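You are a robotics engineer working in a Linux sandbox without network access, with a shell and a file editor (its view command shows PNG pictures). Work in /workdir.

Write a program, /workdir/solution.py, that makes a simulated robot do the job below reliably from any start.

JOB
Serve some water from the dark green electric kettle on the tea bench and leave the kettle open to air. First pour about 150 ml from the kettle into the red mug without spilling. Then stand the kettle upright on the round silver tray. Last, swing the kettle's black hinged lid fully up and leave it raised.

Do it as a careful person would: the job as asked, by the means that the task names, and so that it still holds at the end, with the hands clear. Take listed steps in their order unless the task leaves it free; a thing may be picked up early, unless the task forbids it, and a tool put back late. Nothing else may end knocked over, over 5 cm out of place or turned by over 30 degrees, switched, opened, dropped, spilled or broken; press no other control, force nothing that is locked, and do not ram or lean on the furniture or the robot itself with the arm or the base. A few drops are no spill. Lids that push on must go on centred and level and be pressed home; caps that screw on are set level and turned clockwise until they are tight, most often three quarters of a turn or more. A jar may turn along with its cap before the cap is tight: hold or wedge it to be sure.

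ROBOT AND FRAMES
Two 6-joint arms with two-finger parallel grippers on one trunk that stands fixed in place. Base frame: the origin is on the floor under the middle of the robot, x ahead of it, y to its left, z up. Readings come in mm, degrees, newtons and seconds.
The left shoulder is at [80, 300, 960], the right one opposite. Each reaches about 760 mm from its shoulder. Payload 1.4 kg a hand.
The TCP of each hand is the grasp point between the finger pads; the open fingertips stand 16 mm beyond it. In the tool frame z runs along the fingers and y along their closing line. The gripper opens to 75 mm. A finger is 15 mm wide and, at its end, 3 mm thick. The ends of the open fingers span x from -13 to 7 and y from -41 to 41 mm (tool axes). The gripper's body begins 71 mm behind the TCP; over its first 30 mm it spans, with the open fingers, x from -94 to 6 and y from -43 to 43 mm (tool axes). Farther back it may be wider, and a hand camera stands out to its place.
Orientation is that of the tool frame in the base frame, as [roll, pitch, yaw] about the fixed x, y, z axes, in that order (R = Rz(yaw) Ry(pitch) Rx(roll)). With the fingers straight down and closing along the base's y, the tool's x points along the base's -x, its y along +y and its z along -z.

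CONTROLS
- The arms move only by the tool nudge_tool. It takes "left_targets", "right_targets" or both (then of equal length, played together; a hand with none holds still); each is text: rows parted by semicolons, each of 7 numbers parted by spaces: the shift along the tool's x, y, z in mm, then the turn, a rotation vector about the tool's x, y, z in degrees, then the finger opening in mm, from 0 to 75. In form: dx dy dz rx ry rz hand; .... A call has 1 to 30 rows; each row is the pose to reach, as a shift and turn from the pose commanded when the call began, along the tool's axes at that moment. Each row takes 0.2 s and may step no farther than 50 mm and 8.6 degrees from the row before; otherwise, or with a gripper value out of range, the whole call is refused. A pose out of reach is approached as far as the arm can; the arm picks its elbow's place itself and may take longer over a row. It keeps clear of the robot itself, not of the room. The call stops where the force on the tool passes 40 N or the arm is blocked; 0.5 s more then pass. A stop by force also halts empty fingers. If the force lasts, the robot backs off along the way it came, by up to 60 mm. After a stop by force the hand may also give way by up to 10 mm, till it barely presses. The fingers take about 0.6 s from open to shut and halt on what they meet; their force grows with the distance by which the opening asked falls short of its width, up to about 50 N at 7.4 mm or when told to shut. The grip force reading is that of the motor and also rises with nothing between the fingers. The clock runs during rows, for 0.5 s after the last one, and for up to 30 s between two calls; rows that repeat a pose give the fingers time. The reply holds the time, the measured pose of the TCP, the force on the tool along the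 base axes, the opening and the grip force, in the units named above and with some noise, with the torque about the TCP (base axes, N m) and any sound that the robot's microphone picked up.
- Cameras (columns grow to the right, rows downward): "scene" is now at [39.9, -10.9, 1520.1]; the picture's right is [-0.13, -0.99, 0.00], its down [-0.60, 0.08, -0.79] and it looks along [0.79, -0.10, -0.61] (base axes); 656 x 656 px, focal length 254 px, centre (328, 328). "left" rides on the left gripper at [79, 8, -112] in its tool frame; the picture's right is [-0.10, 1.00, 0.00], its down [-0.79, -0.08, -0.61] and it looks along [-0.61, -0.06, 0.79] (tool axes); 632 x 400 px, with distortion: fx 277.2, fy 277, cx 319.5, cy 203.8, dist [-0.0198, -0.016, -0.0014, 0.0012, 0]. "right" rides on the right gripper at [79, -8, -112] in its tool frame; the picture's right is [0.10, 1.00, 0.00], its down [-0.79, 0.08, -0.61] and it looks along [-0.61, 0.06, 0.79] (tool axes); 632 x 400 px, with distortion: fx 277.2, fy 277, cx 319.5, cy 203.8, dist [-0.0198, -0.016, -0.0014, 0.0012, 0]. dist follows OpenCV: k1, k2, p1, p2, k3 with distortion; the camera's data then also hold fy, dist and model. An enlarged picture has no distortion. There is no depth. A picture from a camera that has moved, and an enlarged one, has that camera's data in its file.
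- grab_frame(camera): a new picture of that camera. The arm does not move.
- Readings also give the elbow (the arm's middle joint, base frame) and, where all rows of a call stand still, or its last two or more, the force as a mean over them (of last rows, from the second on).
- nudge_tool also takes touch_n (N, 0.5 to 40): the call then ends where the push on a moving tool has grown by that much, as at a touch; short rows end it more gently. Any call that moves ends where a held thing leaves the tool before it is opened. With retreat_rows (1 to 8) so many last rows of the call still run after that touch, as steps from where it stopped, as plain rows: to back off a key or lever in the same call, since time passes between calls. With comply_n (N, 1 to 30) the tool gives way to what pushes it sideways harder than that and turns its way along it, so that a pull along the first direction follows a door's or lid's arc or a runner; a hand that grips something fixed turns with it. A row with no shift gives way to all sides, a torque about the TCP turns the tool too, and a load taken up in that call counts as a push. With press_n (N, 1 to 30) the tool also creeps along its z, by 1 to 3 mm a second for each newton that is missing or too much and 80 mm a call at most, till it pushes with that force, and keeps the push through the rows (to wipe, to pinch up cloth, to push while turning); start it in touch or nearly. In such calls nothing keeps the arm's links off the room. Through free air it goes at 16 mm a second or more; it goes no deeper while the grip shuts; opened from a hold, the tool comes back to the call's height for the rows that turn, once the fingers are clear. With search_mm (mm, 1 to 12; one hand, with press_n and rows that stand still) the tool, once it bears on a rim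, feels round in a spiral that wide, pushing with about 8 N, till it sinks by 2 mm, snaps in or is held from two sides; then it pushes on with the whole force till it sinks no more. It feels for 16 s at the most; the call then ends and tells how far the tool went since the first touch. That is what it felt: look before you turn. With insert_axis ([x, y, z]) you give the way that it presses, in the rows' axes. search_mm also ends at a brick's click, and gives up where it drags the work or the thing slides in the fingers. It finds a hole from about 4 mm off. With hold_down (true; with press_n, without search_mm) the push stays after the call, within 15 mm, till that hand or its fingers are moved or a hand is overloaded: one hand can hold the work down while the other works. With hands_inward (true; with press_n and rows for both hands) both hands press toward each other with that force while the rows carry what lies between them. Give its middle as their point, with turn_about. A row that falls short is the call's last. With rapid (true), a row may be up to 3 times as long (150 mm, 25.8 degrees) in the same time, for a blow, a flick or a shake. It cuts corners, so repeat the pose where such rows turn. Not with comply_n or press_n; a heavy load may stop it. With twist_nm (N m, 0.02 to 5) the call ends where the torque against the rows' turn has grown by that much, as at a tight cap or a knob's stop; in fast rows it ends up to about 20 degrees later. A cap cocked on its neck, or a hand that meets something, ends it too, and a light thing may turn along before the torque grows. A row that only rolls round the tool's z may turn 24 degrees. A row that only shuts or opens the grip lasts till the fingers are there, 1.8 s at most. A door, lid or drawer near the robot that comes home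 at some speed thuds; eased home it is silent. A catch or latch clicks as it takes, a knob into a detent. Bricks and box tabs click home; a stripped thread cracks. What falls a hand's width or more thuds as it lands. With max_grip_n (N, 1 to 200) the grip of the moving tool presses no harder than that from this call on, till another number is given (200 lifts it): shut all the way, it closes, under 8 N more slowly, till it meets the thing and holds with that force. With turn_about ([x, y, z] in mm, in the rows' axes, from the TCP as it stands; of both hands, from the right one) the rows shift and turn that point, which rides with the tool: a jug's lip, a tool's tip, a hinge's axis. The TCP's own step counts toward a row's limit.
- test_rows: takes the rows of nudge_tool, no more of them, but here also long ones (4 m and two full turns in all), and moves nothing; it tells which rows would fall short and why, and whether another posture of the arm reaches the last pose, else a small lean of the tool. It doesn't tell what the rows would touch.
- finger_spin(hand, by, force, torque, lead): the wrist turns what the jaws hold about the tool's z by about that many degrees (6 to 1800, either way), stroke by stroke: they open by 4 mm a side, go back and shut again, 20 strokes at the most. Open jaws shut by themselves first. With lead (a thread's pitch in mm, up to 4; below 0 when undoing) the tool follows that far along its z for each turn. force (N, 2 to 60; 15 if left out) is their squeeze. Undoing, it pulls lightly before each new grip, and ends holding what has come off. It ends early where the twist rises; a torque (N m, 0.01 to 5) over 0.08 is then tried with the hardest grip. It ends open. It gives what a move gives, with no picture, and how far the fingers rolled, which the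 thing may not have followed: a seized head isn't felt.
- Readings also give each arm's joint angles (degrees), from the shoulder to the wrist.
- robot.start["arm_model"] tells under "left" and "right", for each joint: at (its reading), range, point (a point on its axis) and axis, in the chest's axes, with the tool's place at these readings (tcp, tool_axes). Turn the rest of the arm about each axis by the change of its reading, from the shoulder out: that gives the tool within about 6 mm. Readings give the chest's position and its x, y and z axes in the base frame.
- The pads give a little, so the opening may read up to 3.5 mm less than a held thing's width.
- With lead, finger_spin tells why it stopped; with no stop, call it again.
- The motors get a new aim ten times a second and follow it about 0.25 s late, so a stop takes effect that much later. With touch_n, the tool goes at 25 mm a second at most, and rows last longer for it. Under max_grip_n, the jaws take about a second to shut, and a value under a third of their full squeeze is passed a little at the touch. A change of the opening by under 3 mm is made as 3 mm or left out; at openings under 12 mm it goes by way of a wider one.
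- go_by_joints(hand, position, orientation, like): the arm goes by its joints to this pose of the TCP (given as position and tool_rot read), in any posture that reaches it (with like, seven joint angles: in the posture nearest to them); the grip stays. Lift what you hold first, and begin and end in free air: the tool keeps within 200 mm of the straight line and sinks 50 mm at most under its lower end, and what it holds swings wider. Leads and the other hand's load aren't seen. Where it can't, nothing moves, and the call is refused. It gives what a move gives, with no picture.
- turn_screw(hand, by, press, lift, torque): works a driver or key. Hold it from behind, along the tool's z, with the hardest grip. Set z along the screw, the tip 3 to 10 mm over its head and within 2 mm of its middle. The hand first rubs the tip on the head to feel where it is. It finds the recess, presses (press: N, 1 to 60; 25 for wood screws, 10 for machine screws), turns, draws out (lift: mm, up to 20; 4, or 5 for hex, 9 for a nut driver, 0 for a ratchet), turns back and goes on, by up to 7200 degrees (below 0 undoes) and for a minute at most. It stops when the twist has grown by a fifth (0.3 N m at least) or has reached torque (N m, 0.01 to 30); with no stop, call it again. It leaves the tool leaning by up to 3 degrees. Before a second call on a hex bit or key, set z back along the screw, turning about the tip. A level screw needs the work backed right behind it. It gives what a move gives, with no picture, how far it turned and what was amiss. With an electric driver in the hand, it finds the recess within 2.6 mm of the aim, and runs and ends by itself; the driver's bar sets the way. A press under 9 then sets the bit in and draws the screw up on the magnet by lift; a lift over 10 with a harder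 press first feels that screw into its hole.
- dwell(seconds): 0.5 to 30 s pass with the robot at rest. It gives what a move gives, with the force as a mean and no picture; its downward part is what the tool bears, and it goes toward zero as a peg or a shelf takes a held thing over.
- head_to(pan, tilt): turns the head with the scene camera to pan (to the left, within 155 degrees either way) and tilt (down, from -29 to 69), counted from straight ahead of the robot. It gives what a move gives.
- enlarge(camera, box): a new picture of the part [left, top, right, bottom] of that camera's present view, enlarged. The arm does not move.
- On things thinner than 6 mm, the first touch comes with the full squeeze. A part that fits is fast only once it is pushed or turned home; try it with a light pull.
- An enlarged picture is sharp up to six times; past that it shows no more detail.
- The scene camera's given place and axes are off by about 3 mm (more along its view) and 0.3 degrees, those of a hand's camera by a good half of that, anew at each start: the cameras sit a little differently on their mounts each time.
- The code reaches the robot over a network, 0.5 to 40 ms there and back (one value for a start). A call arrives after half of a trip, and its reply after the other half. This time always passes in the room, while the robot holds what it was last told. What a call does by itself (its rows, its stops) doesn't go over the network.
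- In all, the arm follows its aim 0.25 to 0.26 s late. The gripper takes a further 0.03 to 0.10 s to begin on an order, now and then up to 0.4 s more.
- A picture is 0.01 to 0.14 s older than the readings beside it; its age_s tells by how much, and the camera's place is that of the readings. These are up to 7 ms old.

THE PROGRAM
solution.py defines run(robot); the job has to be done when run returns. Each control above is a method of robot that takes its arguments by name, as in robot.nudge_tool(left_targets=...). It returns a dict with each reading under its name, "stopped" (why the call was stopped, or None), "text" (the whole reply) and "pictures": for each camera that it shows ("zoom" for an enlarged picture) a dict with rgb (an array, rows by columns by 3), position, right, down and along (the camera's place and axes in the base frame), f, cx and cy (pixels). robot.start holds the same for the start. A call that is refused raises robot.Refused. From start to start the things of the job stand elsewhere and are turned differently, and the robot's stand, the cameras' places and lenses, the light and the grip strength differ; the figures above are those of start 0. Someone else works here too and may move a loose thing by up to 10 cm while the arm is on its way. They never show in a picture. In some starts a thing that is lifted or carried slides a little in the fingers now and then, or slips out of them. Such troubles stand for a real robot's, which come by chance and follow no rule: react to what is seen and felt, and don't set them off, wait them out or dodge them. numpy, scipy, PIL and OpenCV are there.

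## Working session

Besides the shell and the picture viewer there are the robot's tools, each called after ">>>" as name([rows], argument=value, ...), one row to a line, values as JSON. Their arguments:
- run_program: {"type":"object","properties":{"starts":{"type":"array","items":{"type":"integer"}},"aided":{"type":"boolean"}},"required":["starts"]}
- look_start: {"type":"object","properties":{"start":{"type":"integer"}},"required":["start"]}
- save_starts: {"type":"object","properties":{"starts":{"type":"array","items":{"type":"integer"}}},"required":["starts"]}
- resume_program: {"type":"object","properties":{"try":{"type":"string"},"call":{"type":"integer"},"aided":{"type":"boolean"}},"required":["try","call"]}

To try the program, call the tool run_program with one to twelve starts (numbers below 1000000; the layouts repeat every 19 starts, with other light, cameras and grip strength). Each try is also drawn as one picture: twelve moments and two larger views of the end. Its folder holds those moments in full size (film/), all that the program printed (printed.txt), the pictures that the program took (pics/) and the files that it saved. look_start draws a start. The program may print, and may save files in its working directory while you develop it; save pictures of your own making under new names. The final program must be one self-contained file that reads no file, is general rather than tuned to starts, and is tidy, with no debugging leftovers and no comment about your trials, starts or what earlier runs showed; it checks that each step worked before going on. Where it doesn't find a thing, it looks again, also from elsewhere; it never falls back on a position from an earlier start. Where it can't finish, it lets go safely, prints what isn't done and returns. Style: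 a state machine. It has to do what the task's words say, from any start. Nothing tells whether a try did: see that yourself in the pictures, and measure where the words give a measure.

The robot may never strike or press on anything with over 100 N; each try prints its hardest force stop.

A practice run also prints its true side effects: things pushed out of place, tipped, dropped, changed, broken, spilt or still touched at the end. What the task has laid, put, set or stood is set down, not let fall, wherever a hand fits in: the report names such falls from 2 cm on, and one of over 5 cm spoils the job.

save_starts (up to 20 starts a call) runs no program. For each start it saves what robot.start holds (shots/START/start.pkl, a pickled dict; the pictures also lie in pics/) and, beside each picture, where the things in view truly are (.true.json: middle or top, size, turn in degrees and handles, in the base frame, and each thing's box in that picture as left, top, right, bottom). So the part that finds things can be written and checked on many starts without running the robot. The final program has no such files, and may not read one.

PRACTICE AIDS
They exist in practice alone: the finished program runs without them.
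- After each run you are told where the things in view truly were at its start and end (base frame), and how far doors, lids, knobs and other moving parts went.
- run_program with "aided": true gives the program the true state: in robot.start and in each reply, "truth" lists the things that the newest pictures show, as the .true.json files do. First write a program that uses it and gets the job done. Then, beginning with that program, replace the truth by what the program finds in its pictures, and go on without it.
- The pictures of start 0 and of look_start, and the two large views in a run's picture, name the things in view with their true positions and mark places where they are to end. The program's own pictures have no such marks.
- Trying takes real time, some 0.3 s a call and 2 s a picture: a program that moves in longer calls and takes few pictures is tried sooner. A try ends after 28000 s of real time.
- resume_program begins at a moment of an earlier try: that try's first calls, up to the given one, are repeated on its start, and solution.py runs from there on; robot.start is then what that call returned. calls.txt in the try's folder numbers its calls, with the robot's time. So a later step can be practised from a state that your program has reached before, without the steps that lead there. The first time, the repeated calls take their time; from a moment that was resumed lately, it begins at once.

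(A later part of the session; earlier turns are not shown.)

>>> run_program(starts=[308,309,310,311,312,313,314,315,317], aided=false)

```text
start 308: the program ran to its end; ended at 422 s after 291 calls; force stops 0; side effects: none; picture: runs/070_start308/film.png
truly, at the start (base frame, mm): kettle middle [502.0, 183.0, 1018.0], turned 91.0 degrees; mug middle [565.0, -303.0, 969.0], turned -91.0 degrees; serving tray top [550.0, -60.0, 922.0], turned 0.0 degrees; kettle lid middle [501.0, 155.0, 1119.0], turned to -0.0 degrees (shut 0.0, open 82.0); kettle switch middle [598.0, 209.0, 942.0], turned to -0.0 degrees (shut 0.0, open 14.0); saucer middle [670.0, 280.0, 928.0], turned -115.0 degrees; spoons drawer middle [528.0, 121.0, 764.0], slid to 0.0 (shut 0.0, open 336.0); tokens drawer middle [528.0, -330.0, 764.0], slid to 0.0 (shut 0.0, open 336.0); tea glass middle [660.0, -380.0, 966.0], turned 150.0 degrees; serving tray middle [550.0, -60.0, 930.0], turned 0.0 degrees
truly, at the end (base frame, mm): kettle middle [535.0, -85.0, 1022.0], turned -115.0 degrees; mug middle [565.0, -303.0, 969.0], turned -91.0 degrees; serving tray top [552.0, -62.0, 922.0], turned -1.0 degrees; kettle lid middle [527.0, -105.0, 1180.0], turned to 81.8 degrees (shut 0.0, open 82.0)
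truly, parts that move: kettle lid turns from 0 (shut) to 82 (open) degrees: -0 at the start, -0 to 82 on the way, 81.8 at the end; kettle switch turns from 0 (shut) to 14 (open) degrees: -0 at the start, -0 to -0 on the way, 0 at the end; spoons drawer slides from 0 (shut) to 336 (open) mm: 0 at the start, 0 to 0 on the way, 0 at the end; tokens drawer slides from 0 (shut) to 336 (open) mm: 0 at the start, 0 to 0 on the way, 0 at the end; gas knob turns from 0 (shut) to 160 (open) degrees: 0 at the start, 0 to 0 on the way, 0 at the end; coffee plate dial turns from 0 (shut) to 160 (open) degrees: 0 at the start, 0 to 0 on the way, 0 at the end; mill crank turns from 0 (shut) to 360 (open) degrees: -0 at the start, -0 to -0 on the way, -0 at the end; tea plunger slides from 0 (shut) to 12 (open) mm: -0 at the start, -0 to -0 on the way, -0 at the end
Done: about 151 ml poured.

start 309: the program ran to its end; ended at 361 s after 244 calls; force stops 0; side effects: none; picture: runs/070_start309/film.png
truly, at the start (base frame, mm): kettle middle [457.0, 227.0, 1018.0], turned -163.0 degrees; mug middle [526.0, -318.0, 969.0], turned 71.0 degrees; serving tray top [494.0, -93.0, 922.0], turned 14.0 degrees; kettle lid middle [484.0, 234.0, 1119.0], turned to -0.0 degrees (shut 0.0, open 82.0); kettle switch middle [406.0, 312.0, 942.0], turned to -0.0 degrees (shut 0.0, open 14.0); saucer middle [670.0, 230.0, 928.0], turned -115.0 degrees; tokens drawer middle [528.0, -380.0, 764.0], slid to 0.0 (shut 0.0, open 336.0); spoons drawer middle [528.0, 71.0, 764.0], slid to 0.0 (shut 0.0, open 336.0); tea glass middle [660.0, -430.0, 966.0], turned 150.0 degrees; serving tray middle [494.0, -93.0, 930.0], turned 14.0 degrees
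truly, at the end (base frame, mm): kettle middle [486.0, -119.0, 1022.0], turned -109.0 degrees; mug middle [526.0, -318.0, 969.0], turned 71.0 degrees; serving tray top [494.0, -93.0, 922.0], turned 14.0 degrees; kettle lid middle [479.0, -140.0, 1180.0], turned to 82.0 degrees (shut 0.0, open 82.0); kettle switch middle [387.0, -110.0, 946.0], turned to 0.0 degrees (shut 0.0, open 14.0)
truly, parts that move: kettle lid turns from 0 (shut) to 82 (open) degrees: -0 at the start, -0 to 82 on the way, 82 at the end; kettle switch turns from 0 (shut) to 14 (open) degrees: -0 at the start, -0 to -0 on the way, 0 at the end; tokens drawer slides from 0 (shut) to 336 (open) mm: 0 at the start, 0 to 0 on the way, 0 at the end; spoons drawer slides from 0 (shut) to 336 (open) mm: 0 at the start, 0 to 0 on the way, 0 at the end; coffee plate dial turns from 0 (shut) to 160 (open) degrees: 0 at the start, 0 to 0 on the way, 0 at the end; gas knob turns from 0 (shut) to 160 (open) degrees: 0 at the start, 0 to 0 on the way, 0 at the end; sugar plunger slides from 0 (shut) to 12 (open) mm: -0 at the start, -0 to -0 on the way, -0 at the end; coffee plunger slides from 0 (shut) to 12 (open) mm: -0 at the start, -0 to -0 on the way, -0 at the end
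Done: about 152 ml poured.

start 310: the program ran to its end; ended at 332 s after 217 calls; force stops 0; side effects: none; picture: runs/070_start310/film.png
truly, at the start (base frame, mm): kettle middle [500.0, 199.0, 1018.0], turned -90.0 degrees; mug middle [473.0, -250.0, 969.0], turned 158.0 degrees; serving tray top [500.0, -10.0, 922.0], turned 0.0 degrees; kettle lid middle [501.0, 227.0, 1119.0], turned to -0.0 degrees (shut 0.0, open 82.0); kettle switch middle [403.0, 175.0, 942.0], turned to -0.0 degrees (shut 0.0, open 14.0); saucer middle [620.0, 330.0, 928.0], turned -115.0 degrees; spoons drawer middle [478.0, 171.0, 764.0], slid to 0.0 (shut 0.0, open 336.0); serving tray middle [500.0, -10.0, 930.0], turned 0.0 degrees; tea glass middle [610.0, -330.0, 966.0], turned 150.0 degrees; tokens drawer middle [478.0, -280.0, 764.0], slid to 0.0 (shut 0.0, open 336.0); coffee cup middle [731.0, 280.0, 948.0], turned -180.0 degrees; coffee pot middle [693.0, 438.0, 972.0], turned -65.0 degrees
truly, at the end (base frame, mm): kettle middle [489.0, -37.0, 1022.0], turned -105.0 degrees; mug middle [473.0, -250.0, 969.0], turned 158.0 degrees; serving tray top [500.0, -10.0, 922.0], turned 0.0 degrees; kettle lid middle [483.0, -59.0, 1180.0], turned to 82.0 degrees (shut 0.0, open 82.0)
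truly, parts that move: kettle lid turns from 0 (shut) to 82 (open) degrees: -0 at the start, -0 to 82 on the way, 82 at the end; kettle switch turns from 0 (shut) to 14 (open) degrees: -0 at the start, -0 to -0 on the way, 0 at the end; spoons drawer slides from 0 (shut) to 336 (open) mm: 0 at the start, 0 to 0 on the way, 0 at the end; tokens drawer slides from 0 (shut) to 336 (open) mm: 0 at the start, 0 to 0 on the way, 0 at the end; coffee plate dial turns from 0 (shut) to 160 (open) degrees: 0 at the start, 0 to 0 on the way, 0 at the end; coffee plunger slides from 0 (shut) to 12 (open) mm: -0 at the start, -0 to -0 on the way, -0 at the end; sugar plunger slides from 0 (shut) to 12 (open) mm: -0 at the start, -0 to -0 on the way, -0 at the end; mill crank turns from 0 (shut) to 360 (open) degrees: -0 at the start, -0 to -0 on the way, -0 at the end
Done: about 152 ml poured.

start 311: the program ran to its end; ended at 341 s after 230 calls; force stops 0; side effects: none; picture: runs/070_start311/film.png
truly, at the start (base frame, mm): kettle middle [525.0, 274.0, 1018.0], turned -178.0 degrees; mug middle [599.0, -282.0, 969.0], turned 17.0 degrees; serving tray top [650.0, -60.0, 922.0], turned 0.0 degrees; kettle lid middle [553.0, 274.0, 1119.0], turned to -0.0 degrees (shut 0.0, open 82.0); kettle switch middle [497.0, 370.0, 942.0], turned to -0.0 degrees (shut 0.0, open 14.0); tokens drawer middle [628.0, -330.0, 764.0], slid to 0.0 (shut 0.0, open 336.0); spoons drawer middle [628.0, 121.0, 764.0], slid to 0.0 (shut 0.0, open 336.0); saucer middle [770.0, 280.0, 928.0], turned -115.0 degrees; serving tray middle [650.0, -60.0, 930.0], turned 0.0 degrees
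truly, at the end (base frame, mm): kettle middle [614.0, -78.0, 1022.0], turned -127.0 degrees; mug middle [599.0, -282.0, 969.0], turned 17.0 degrees; kettle lid middle [602.0, -96.0, 1180.0], turned to 82.0 degrees (shut 0.0, open 82.0)
truly, parts that move: kettle lid turns from 0 (shut) to 82 (open) degrees: -0 at the start, -0 to 82 on the way, 82 at the end; kettle switch turns from 0 (shut) to 14 (open) degrees: -0 at the start, -0 to -0 on the way, 0 at the end; tokens drawer slides from 0 (shut) to 336 (open) mm: 0 at the start, 0 to 0 on the way, 0 at the end; spoons drawer slides from 0 (shut) to 336 (open) mm: 0 at the start, 0 to 0 on the way, 0 at the end; coffee plunger slides from 0 (shut) to 12 (open) mm: -0 at the start, -0 to -0 on the way, -0 at the end; sugar plunger slides from 0 (shut) to 12 (open) mm: -0 at the start, -0 to -0 on the way, -0 at the end; tea plunger slides from 0 (shut) to 12 (open) mm: -0 at the start, -0 to -0 on the way, -0 at the end
Done: about 150 ml poured.

start 312: the program ran to its end; ended at 380 s after 252 calls; force stops 0; side effects: none; picture: runs/070_start312/film.png
truly, at the start (base frame, mm): kettle middle [438.0, 260.0, 1018.0], turned 166.0 degrees; mug middle [485.0, -309.0, 969.0], turned -87.0 degrees; serving tray top [488.0, -102.0, 922.0], turned -85.0 degrees; kettle lid middle [466.0, 253.0, 1119.0], turned to -0.0 degrees (shut 0.0, open 82.0); kettle switch middle [438.0, 360.0, 942.0], turned to -0.0 degrees (shut 0.0, open 14.0); saucer middle [670.0, 330.0, 928.0], turned -115.0 degrees; spoons drawer middle [528.0, 171.0, 764.0], slid to 0.0 (shut 0.0, open 336.0); tokens drawer middle [528.0, -280.0, 764.0], slid to 0.0 (shut 0.0, open 336.0)
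truly, at the end (base frame, mm): kettle middle [478.0, -124.0, 1022.0], turned -119.0 degrees; mug middle [485.0, -309.0, 969.0], turned -87.0 degrees; serving tray top [488.0, -102.0, 922.0], turned -85.0 degrees; kettle lid middle [468.0, -143.0, 1180.0], turned to 81.8 degrees (shut 0.0, open 82.0)
truly, parts that move: kettle lid turns from 0 (shut) to 82 (open) degrees: -0 at the start, -0 to 82 on the way, 81.8 at the end; kettle switch turns from 0 (shut) to 14 (open) degrees: -0 at the start, -0 to -0 on the way, 0 at the end; spoons drawer slides from 0 (shut) to 336 (open) mm: 0 at the start, 0 to 0 on the way, 0 at the end; tokens drawer slides from 0 (shut) to 336 (open) mm: 0 at the start, 0 to 0 on the way, 0 at the end; sugar plunger slides from 0 (shut) to 12 (open) mm: -0 at the start, -0 to -0 on the way, -0 at the end; tea plunger slides from 0 (shut) to 12 (open) mm: -0 at the start, -0 to -0 on the way, -0 at the end
Done: about 145 ml poured.

start 313: the program ran to its end; ended at 420 s after 285 calls; force stops 0; side effects: none; picture: runs/070_start313/film.png
truly, at the start (base frame, mm): kettle middle [443.0, 250.0, 1018.0], turned 92.0 degrees; mug middle [485.0, -245.0, 969.0], turned 179.0 degrees; serving tray top [438.0, -21.0, 922.0], turned 100.0 degrees; kettle lid middle [443.0, 222.0, 1119.0], turned to -0.0 degrees (shut 0.0, open 82.0); kettle switch middle [539.0, 277.0, 942.0], turned to -0.0 degrees (shut 0.0, open 14.0); saucer middle [670.0, 280.0, 928.0], turned -115.0 degrees; tokens drawer middle [528.0, -330.0, 764.0], slid to 0.0 (shut 0.0, open 336.0); serving tray middle [438.0, -21.0, 930.0], turned 100.0 degrees; spoons drawer middle [528.0, 121.0, 764.0], slid to 0.0 (shut 0.0, open 336.0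); tea glass middle [660.0, -380.0, 966.0], turned 150.0 degrees
truly, at the end (base frame, mm): kettle middle [427.0, -52.0, 1022.0], turned -98.0 degrees; mug middle [485.0, -245.0, 969.0], turned 178.0 degrees; serving tray top [438.0, -21.0, 922.0], turned 100.0 degrees; kettle lid middle [425.0, -74.0, 1180.0], turned to 82.0 degrees (shut 0.0, open 82.0)
truly, parts that move: kettle lid turns from 0 (shut) to 82 (open) degrees: -0 at the start, -0 to 82 on the way, 82 at the end; kettle switch turns from 0 (shut) to 14 (open) degrees: -0 at the start, -0 to -0 on the way, 0 at the end; tokens drawer slides from 0 (shut) to 336 (open) mm: 0 at the start, 0 to 0 on the way, 0 at the end; spoons drawer slides from 0 (shut) to 336 (open) mm: 0 at the start, 0 to 0 on the way, 0 at the end; gas knob turns from 0 (shut) to 160 (open) degrees: 0 at the start, 0 to 0 on the way, 0 at the end; coffee plate dial turns from 0 (shut) to 160 (open) degrees: 0 at the start, 0 to 0 on the way, 0 at the end
Done: about 144 ml poured.

start 314: the program ran to its end; ended at 352 s after 238 calls; force stops 0; side effects: none; picture: runs/070_start314/film.png
truly, at the start (base frame, mm): kettle middle [502.0, 139.0, 1018.0], turned -174.0 degrees; mug middle [530.0, -331.0, 969.0], turned 140.0 degrees; serving tray top [600.0, -110.0, 922.0], turned 0.0 degrees; kettle lid middle [530.0, 141.0, 1119.0], turned to -0.0 degrees (shut 0.0, open 82.0); kettle switch middle [469.0, 233.0, 942.0], turned to -0.0 degrees (shut 0.0, open 14.0); tokens drawer middle [578.0, -380.0, 764.0], slid to 0.0 (shut 0.0, open 336.0); serving tray middle [600.0, -110.0, 930.0], turned 0.0 degrees; spoons drawer middle [578.0, 71.0, 764.0], slid to 0.0 (shut 0.0, open 336.0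); saucer middle [720.0, 230.0, 928.0], turned -115.0 degrees; tea glass middle [710.0, -430.0, 966.0], turned 150.0 degrees
truly, at the end (base frame, mm): kettle middle [580.0, -129.0, 1022.0], turned -128.0 degrees; mug middle [530.0, -331.0, 969.0], turned 140.0 degrees; kettle lid middle [567.0, -146.0, 1180.0], turned to 81.8 degrees (shut 0.0, open 82.0)
truly, parts that move: kettle lid turns from 0 (shut) to 82 (open) degrees: -0 at the start, -0 to 82 on the way, 81.8 at the end; kettle switch turns from 0 (shut) to 14 (open) degrees: -0 at the start, -0 to -0 on the way, 0 at the end; tokens drawer slides from 0 (shut) to 336 (open) mm: 0 at the start, 0 to 0 on the way, 0 at the end; spoons drawer slides from 0 (shut) to 336 (open) mm: 0 at the start, 0 to 0 on the way, 0 at the end; coffee plunger slides from 0 (shut) to 12 (open) mm: -0 at the start, -0 to -0 on the way, -0 at the end; sugar plunger slides from 0 (shut) to 12 (open) mm: -0 at the start, -0 to -0 on the way, -0 at the end; tea plunger slides from 0 (shut) to 12 (open) mm: -0 at the start, -0 to -0 on the way, -0 at the end
Done: about 146 ml poured.

start 315: the program ran to its end; ended at 315 s after 216 calls; force stops 0; side effects: none; picture: runs/070_start315/film.png
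truly, at the start (base frame, mm): kettle middle [550.0, 99.0, 1018.0], turned -90.0 degrees; mug middle [529.0, -373.0, 969.0], turned 49.0 degrees; serving tray top [550.0, -110.0, 922.0], turned 0.0 degrees; kettle lid middle [551.0, 127.0, 1119.0], turned to -0.0 degrees (shut 0.0, open 82.0); kettle switch middle [453.0, 75.0, 942.0], turned to -0.0 degrees (shut 0.0, open 14.0); saucer middle [670.0, 230.0, 928.0], turned -115.0 degrees; tokens drawer middle [528.0, -380.0, 764.0], slid to 0.0 (shut 0.0, open 336.0); spoons drawer middle [528.0, 71.0, 764.0], slid to 0.0 (shut 0.0, open 336.0); tea glass middle [660.0, -430.0, 966.0], turned 150.0 degrees
truly, at the end (base frame, mm): kettle middle [530.0, -140.0, 1022.0], turned -120.0 degrees; mug middle [529.0, -373.0, 969.0], turned 49.0 degrees; serving tray top [550.0, -110.0, 922.0], turned 0.0 degrees; kettle lid middle [520.0, -160.0, 1180.0], turned to 82.0 degrees (shut 0.0, open 82.0)
truly, parts that move: kettle lid turns from 0 (shut) to 82 (open) degrees: -0 at the start, -0 to 82 on the way, 82 at the end; kettle switch turns from 0 (shut) to 14 (open) degrees: -0 at the start, -0 to -0 on the way, 0 at the end; tokens drawer slides from 0 (shut) to 336 (open) mm: 0 at the start, 0 to 0 on the way, 0 at the end; spoons drawer slides from 0 (shut) to 336 (open) mm: 0 at the start, 0 to 0 on the way, 0 at the end; coffee plate dial turns from 0 (shut) to 160 (open) degrees: 0 at the start, 0 to 0 on the way, 0 at the end; coffee plunger slides from 0 (shut) to 12 (open) mm: -0 at the start, -0 to -0 on the way, -0 at the end; sugar plunger slides from 0 (shut) to 12 (open) mm: -0 at the start, -0 to -0 on the way, -0 at the end; tea plunger slides from 0 (shut) to 12 (open) mm: -0 at the start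, -0 to -0 on the way, -0 at the end
Done: about 146 ml poured.

start 317: the program ran to its end; ended at 309 s after 208 calls; force stops 0; side effects: none; picture: runs/070_start317/film.png
truly, at the start (base frame, mm): kettle middle [550.0, 149.0, 1018.0], turned -90.0 degrees; mug middle [499.0, -343.0, 969.0], turned -150.0 degrees; serving tray top [426.0, -117.0, 922.0], turned -1.0 degrees; kettle lid middle [551.0, 177.0, 1119.0], turned to -0.0 degrees (shut 0.0, open 82.0); kettle switch middle [453.0, 125.0, 942.0], turned to -0.0 degrees (shut 0.0, open 14.0); saucer middle [670.0, 280.0, 928.0], turned -115.0 degrees; spoons drawer middle [528.0, 121.0, 764.0], slid to 0.0 (shut 0.0, open 336.0); serving tray middle [426.0, -117.0, 930.0], turned -1.0 degrees; tokens drawer middle [528.0, -330.0, 764.0], slid to 0.0 (shut 0.0, open 336.0); tea glass middle [660.0, -380.0, 966.0], turned 150.0 degrees
truly, at the end (base frame, mm): kettle middle [413.0, -149.0, 1022.0], turned -112.0 degrees; mug middle [499.0, -343.0, 969.0], turned -150.0 degrees; serving tray top [426.0, -117.0, 922.0], turned -1.0 degrees; kettle lid middle [406.0, -169.0, 1180.0], turned to 81.7 degrees (shut 0.0, open 82.0); kettle switch middle [315.0, -135.0, 946.0], turned to 0.0 degrees (shut 0.0, open 14.0)
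truly, parts that move: kettle lid turns from 0 (shut) to 82 (open) degrees: -0 at the start, -0 to 82 on the way, 81.7 at the end; kettle switch turns from 0 (shut) to 14 (open) degrees: -0 at the start, -0 to -0 on the way, 0 at the end; spoons drawer slides from 0 (shut) to 336 (open) mm: 0 at the start, 0 to 0 on the way, 0 at the end; tokens drawer slides from 0 (shut) to 336 (open) mm: 0 at the start, 0 to 0 on the way, 0 at the end; coffee plate dial turns from 0 (shut) to 160 (open) degrees: 0 at the start, 0 to 0 on the way, 0 at the end; coffee plunger slides from 0 (shut) to 12 (open) mm: -0 at the start, -0 to -0 on the way, -0 at the end; sugar plunger slides from 0 (shut) to 12 (open) mm: -0 at the start, -0 to -0 on the way, -0 at the end
Done: about 144 ml poured.
```

```bash
cd /workdir; cat dev/mugs.py dev/tight.py dev/ends.py; python3 dev/mugs.py 069; cp /tmp/m.png /tmp/mugs69.png; python3 dev/tight.py 069; cp /tmp/m.png /tmp/tight69.png; python3 dev/ends.py 069; grep Trouble runs/069*/printed.txt runs/070*/printed.txt
```

```text
import sys; A=sys.argv[1:]; sys.argv=['x']
exec(open('/workdir/dev/vlib.py').read())
ims=[]
for a in A:
  for r in sorted(glob.glob('/workdir/runs/'+a+'*')):
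    f=sorted(glob.glob(r+'/pics/*_zoom.png'))[-2][:-4]; p=loadpic(f); v=View(p,NONE)
    P=patches(v,RED,BENCH+45,1500,14000)
    mug=best_fit(v,mug_model,around(shift(*P[0][:2],BENCH),15),spread([20,20,6],[0.3,0.3,0.01]),0.5)
    c=v.project(apply(mug,MUG_HEIGHT*UP*0.8)); s=3; h=int(62*v.f/np.linalg.norm(mug[:3,3]-v.frame[:3,3]))
    x0,y0=int(c[0]-h),int(c[1]-h)
    im=cv2.resize((255*(p['rgb']/255.)**0.7).astype(np.uint8)[y0:y0+2*h,x0:x0+2*h,::-1],(380,380),interpolation=cv2.INTER_CUBIC); s=380/(2*h)
    eye=apply(inv(mug),v.frame[:3,3]); z=MUG_HEIGHT-MUG_DEPTH+150/ML_PER_MM
    for u,w in v.project(apply(mug,ring(MUG_BORE,z,bearing(eye)+140,bearing(eye)+220)))[::4]:
        cv2.circle(im,(int((u-x0+.5)*s),int((w-y0+.5)*s)),1,(0,255,255),-1)
    cv2.putText(im,'%s %s'%(r[-3:],np.round(water_in(v,mug))),(5,20),0,.6,(255,255,0),2)
    ims.append(im)
sheet(ims,5,380)
"""Profiles of the tight pictures of the mug's mouth."""
import sys; A=sys.argv[1:]; sys.argv=['x']
exec(open('/workdir/dev/vlib.py').read())
ims=[]
for r in [r for a in A for r in sorted(glob.glob('/workdir/runs/'+a+'*'))]:
    cur=[];st=[];top=[];mug=None;last=None
    fs=sorted(glob.glob(r+'/pics/*_zoom.json'))
    C=[json.load(open(f)) for f in fs]
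    for k,f in enumerate(fs):
        if not(C[k]['position'][2]<1450 and C[k]['f']>1000): continue
        if C[k-1]['f']<1000:
            v=View(loadpic(fs[k-1][:-5]),NONE); w=View(loadpic(f[:-5]),NONE)
            mouth=w.on_level(w.size/2,BENCH+MUG_HEIGHT)
            G=[mug] if mug is not None else around(shift(*mouth[:2],BENCH),25)
            mug=best_fit(v,mug_model,G,spread(20,[4,4,0.01],MUG_HEIGHT*UP),0.3)
        p=loadpic(f[:-5]); v=View(p,NONE); dep,b=wall_colours(v,mug); cur.append((dep,b))
        st.append(max(b[i+1:i+4].mean()-b[max(0,i-4):i-1].mean() for i in range(12,len(b)-2)))
        top.append(int(np.percentile(p['rgb'][...,0],97))); last=p['rgb']; W=water_in(v,mug)
        if len(cur)==1: first=last
    if last is None: continue
    print(r[-12:],'steps',np.round(np.array(st)*100).astype(int),'p97',min(top),max(top),'last',np.round(W))
    im=np.hstack([plot(cur,(0,90),(-0.35,0.1),W=500,H=300)]+[cv2.resize(x[:,118:514,::-1],(300,300)) for x in (first,last)])
    cv2.putText(im,r[-12:],(40,20),0,.6,(0,0,0),2); ims.append(im)
sheet(ims,2,1000 if len(ims)<11 else 800)
import sys,glob,cv2,numpy as np
# last three zooms (kettle, mug, tray) of each run
ims=[]
for r in sorted(glob.glob('/workdir/runs/'+sys.argv[1]+'*')):
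    z=sorted(glob.glob(r+'/pics/*_zoom.png'))[-3:-1]
    for f in z:
        im=cv2.imread(f); im=(255*(im/255.)**0.75).astype(np.uint8); im=cv2.resize(im,(470,470),interpolation=cv2.INTER_AREA)
        cv2.putText(im,r.split('start')[-1],(5,18),0,.6,(0,255,255),2); ims.append(im)
for k in range(0,len(ims),12):
    part=ims[k:k+12]; part+=[np.zeros_like(ims[0])]*(-len(part)%4)
    cv2.imwrite('/tmp/e%d.png'%(k//12),np.vstack([np.hstack(part[i:i+4]) for i in range(0,len(part),4)]))
069_start299 steps [ 1  1  1  1  1  1  1  1  1  1  1  2  1  2  1  2  1 14 15 14 15 15 15 15] p97 209 253 last [145. 145.]
069_start300 steps [ 1  1  1  1  1  1  1  1  1  1  1  1  1  1  1  1 15 13 14 14 13 14] p97 209 248 last [143. 143.]
069_start301 steps [ 1  1  1  1  1  1  1  1  1  1  1  1  1  1  1  9 14 11 14 14 13 14] p97 207 253 last [146. 146.]
069_start302 steps [ 1  1  0  1  1  1  1  1  1  1  1  1  1  1  1 10 14 15 14 14 14 14] p97 201 251 last [145. 145.]
069_start303 steps [ 1  1  1  1  1  1  1  1  1  1  1  1  1  1  1  1 13 13 13 13 13 13 13 13 13] p97 224 255 last [150. 150.]
069_start304 steps [ 2  1  1  1  1  1  1  1  1  1  1  1  1  1  1  1  1  2 13 13 14 13 14 13 13 12] p97 224 253 last [142. 142.]
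069_start305 steps [ 1  0  1  1  1  1  1  1  1  1  1  1  1  1  1  1 14 12 14 14 14 14] p97 239 255 last [141. 141.]
069_start306 steps [ 1  1  1  1  1  1  1  1  1  1  1  1  1  1  1  1  1  1 14 14 14 14 14 14 14 14 14 14] p97 216 255 last [146. 146.]
069_start307 steps [ 1  1  1  1  1  1  1  1  1  1  1  1  1  1  1  1  3 14 14 14 14 14 15 14 14] p97 192 240 last [147. 147.]
069_start316 steps [ 1  1  2  1  1  2  1  2  1  1  1  2  2  1  1  1  1  1  1  2  1 13 14 14 14] p97 243 254 last [143. 143.]
```

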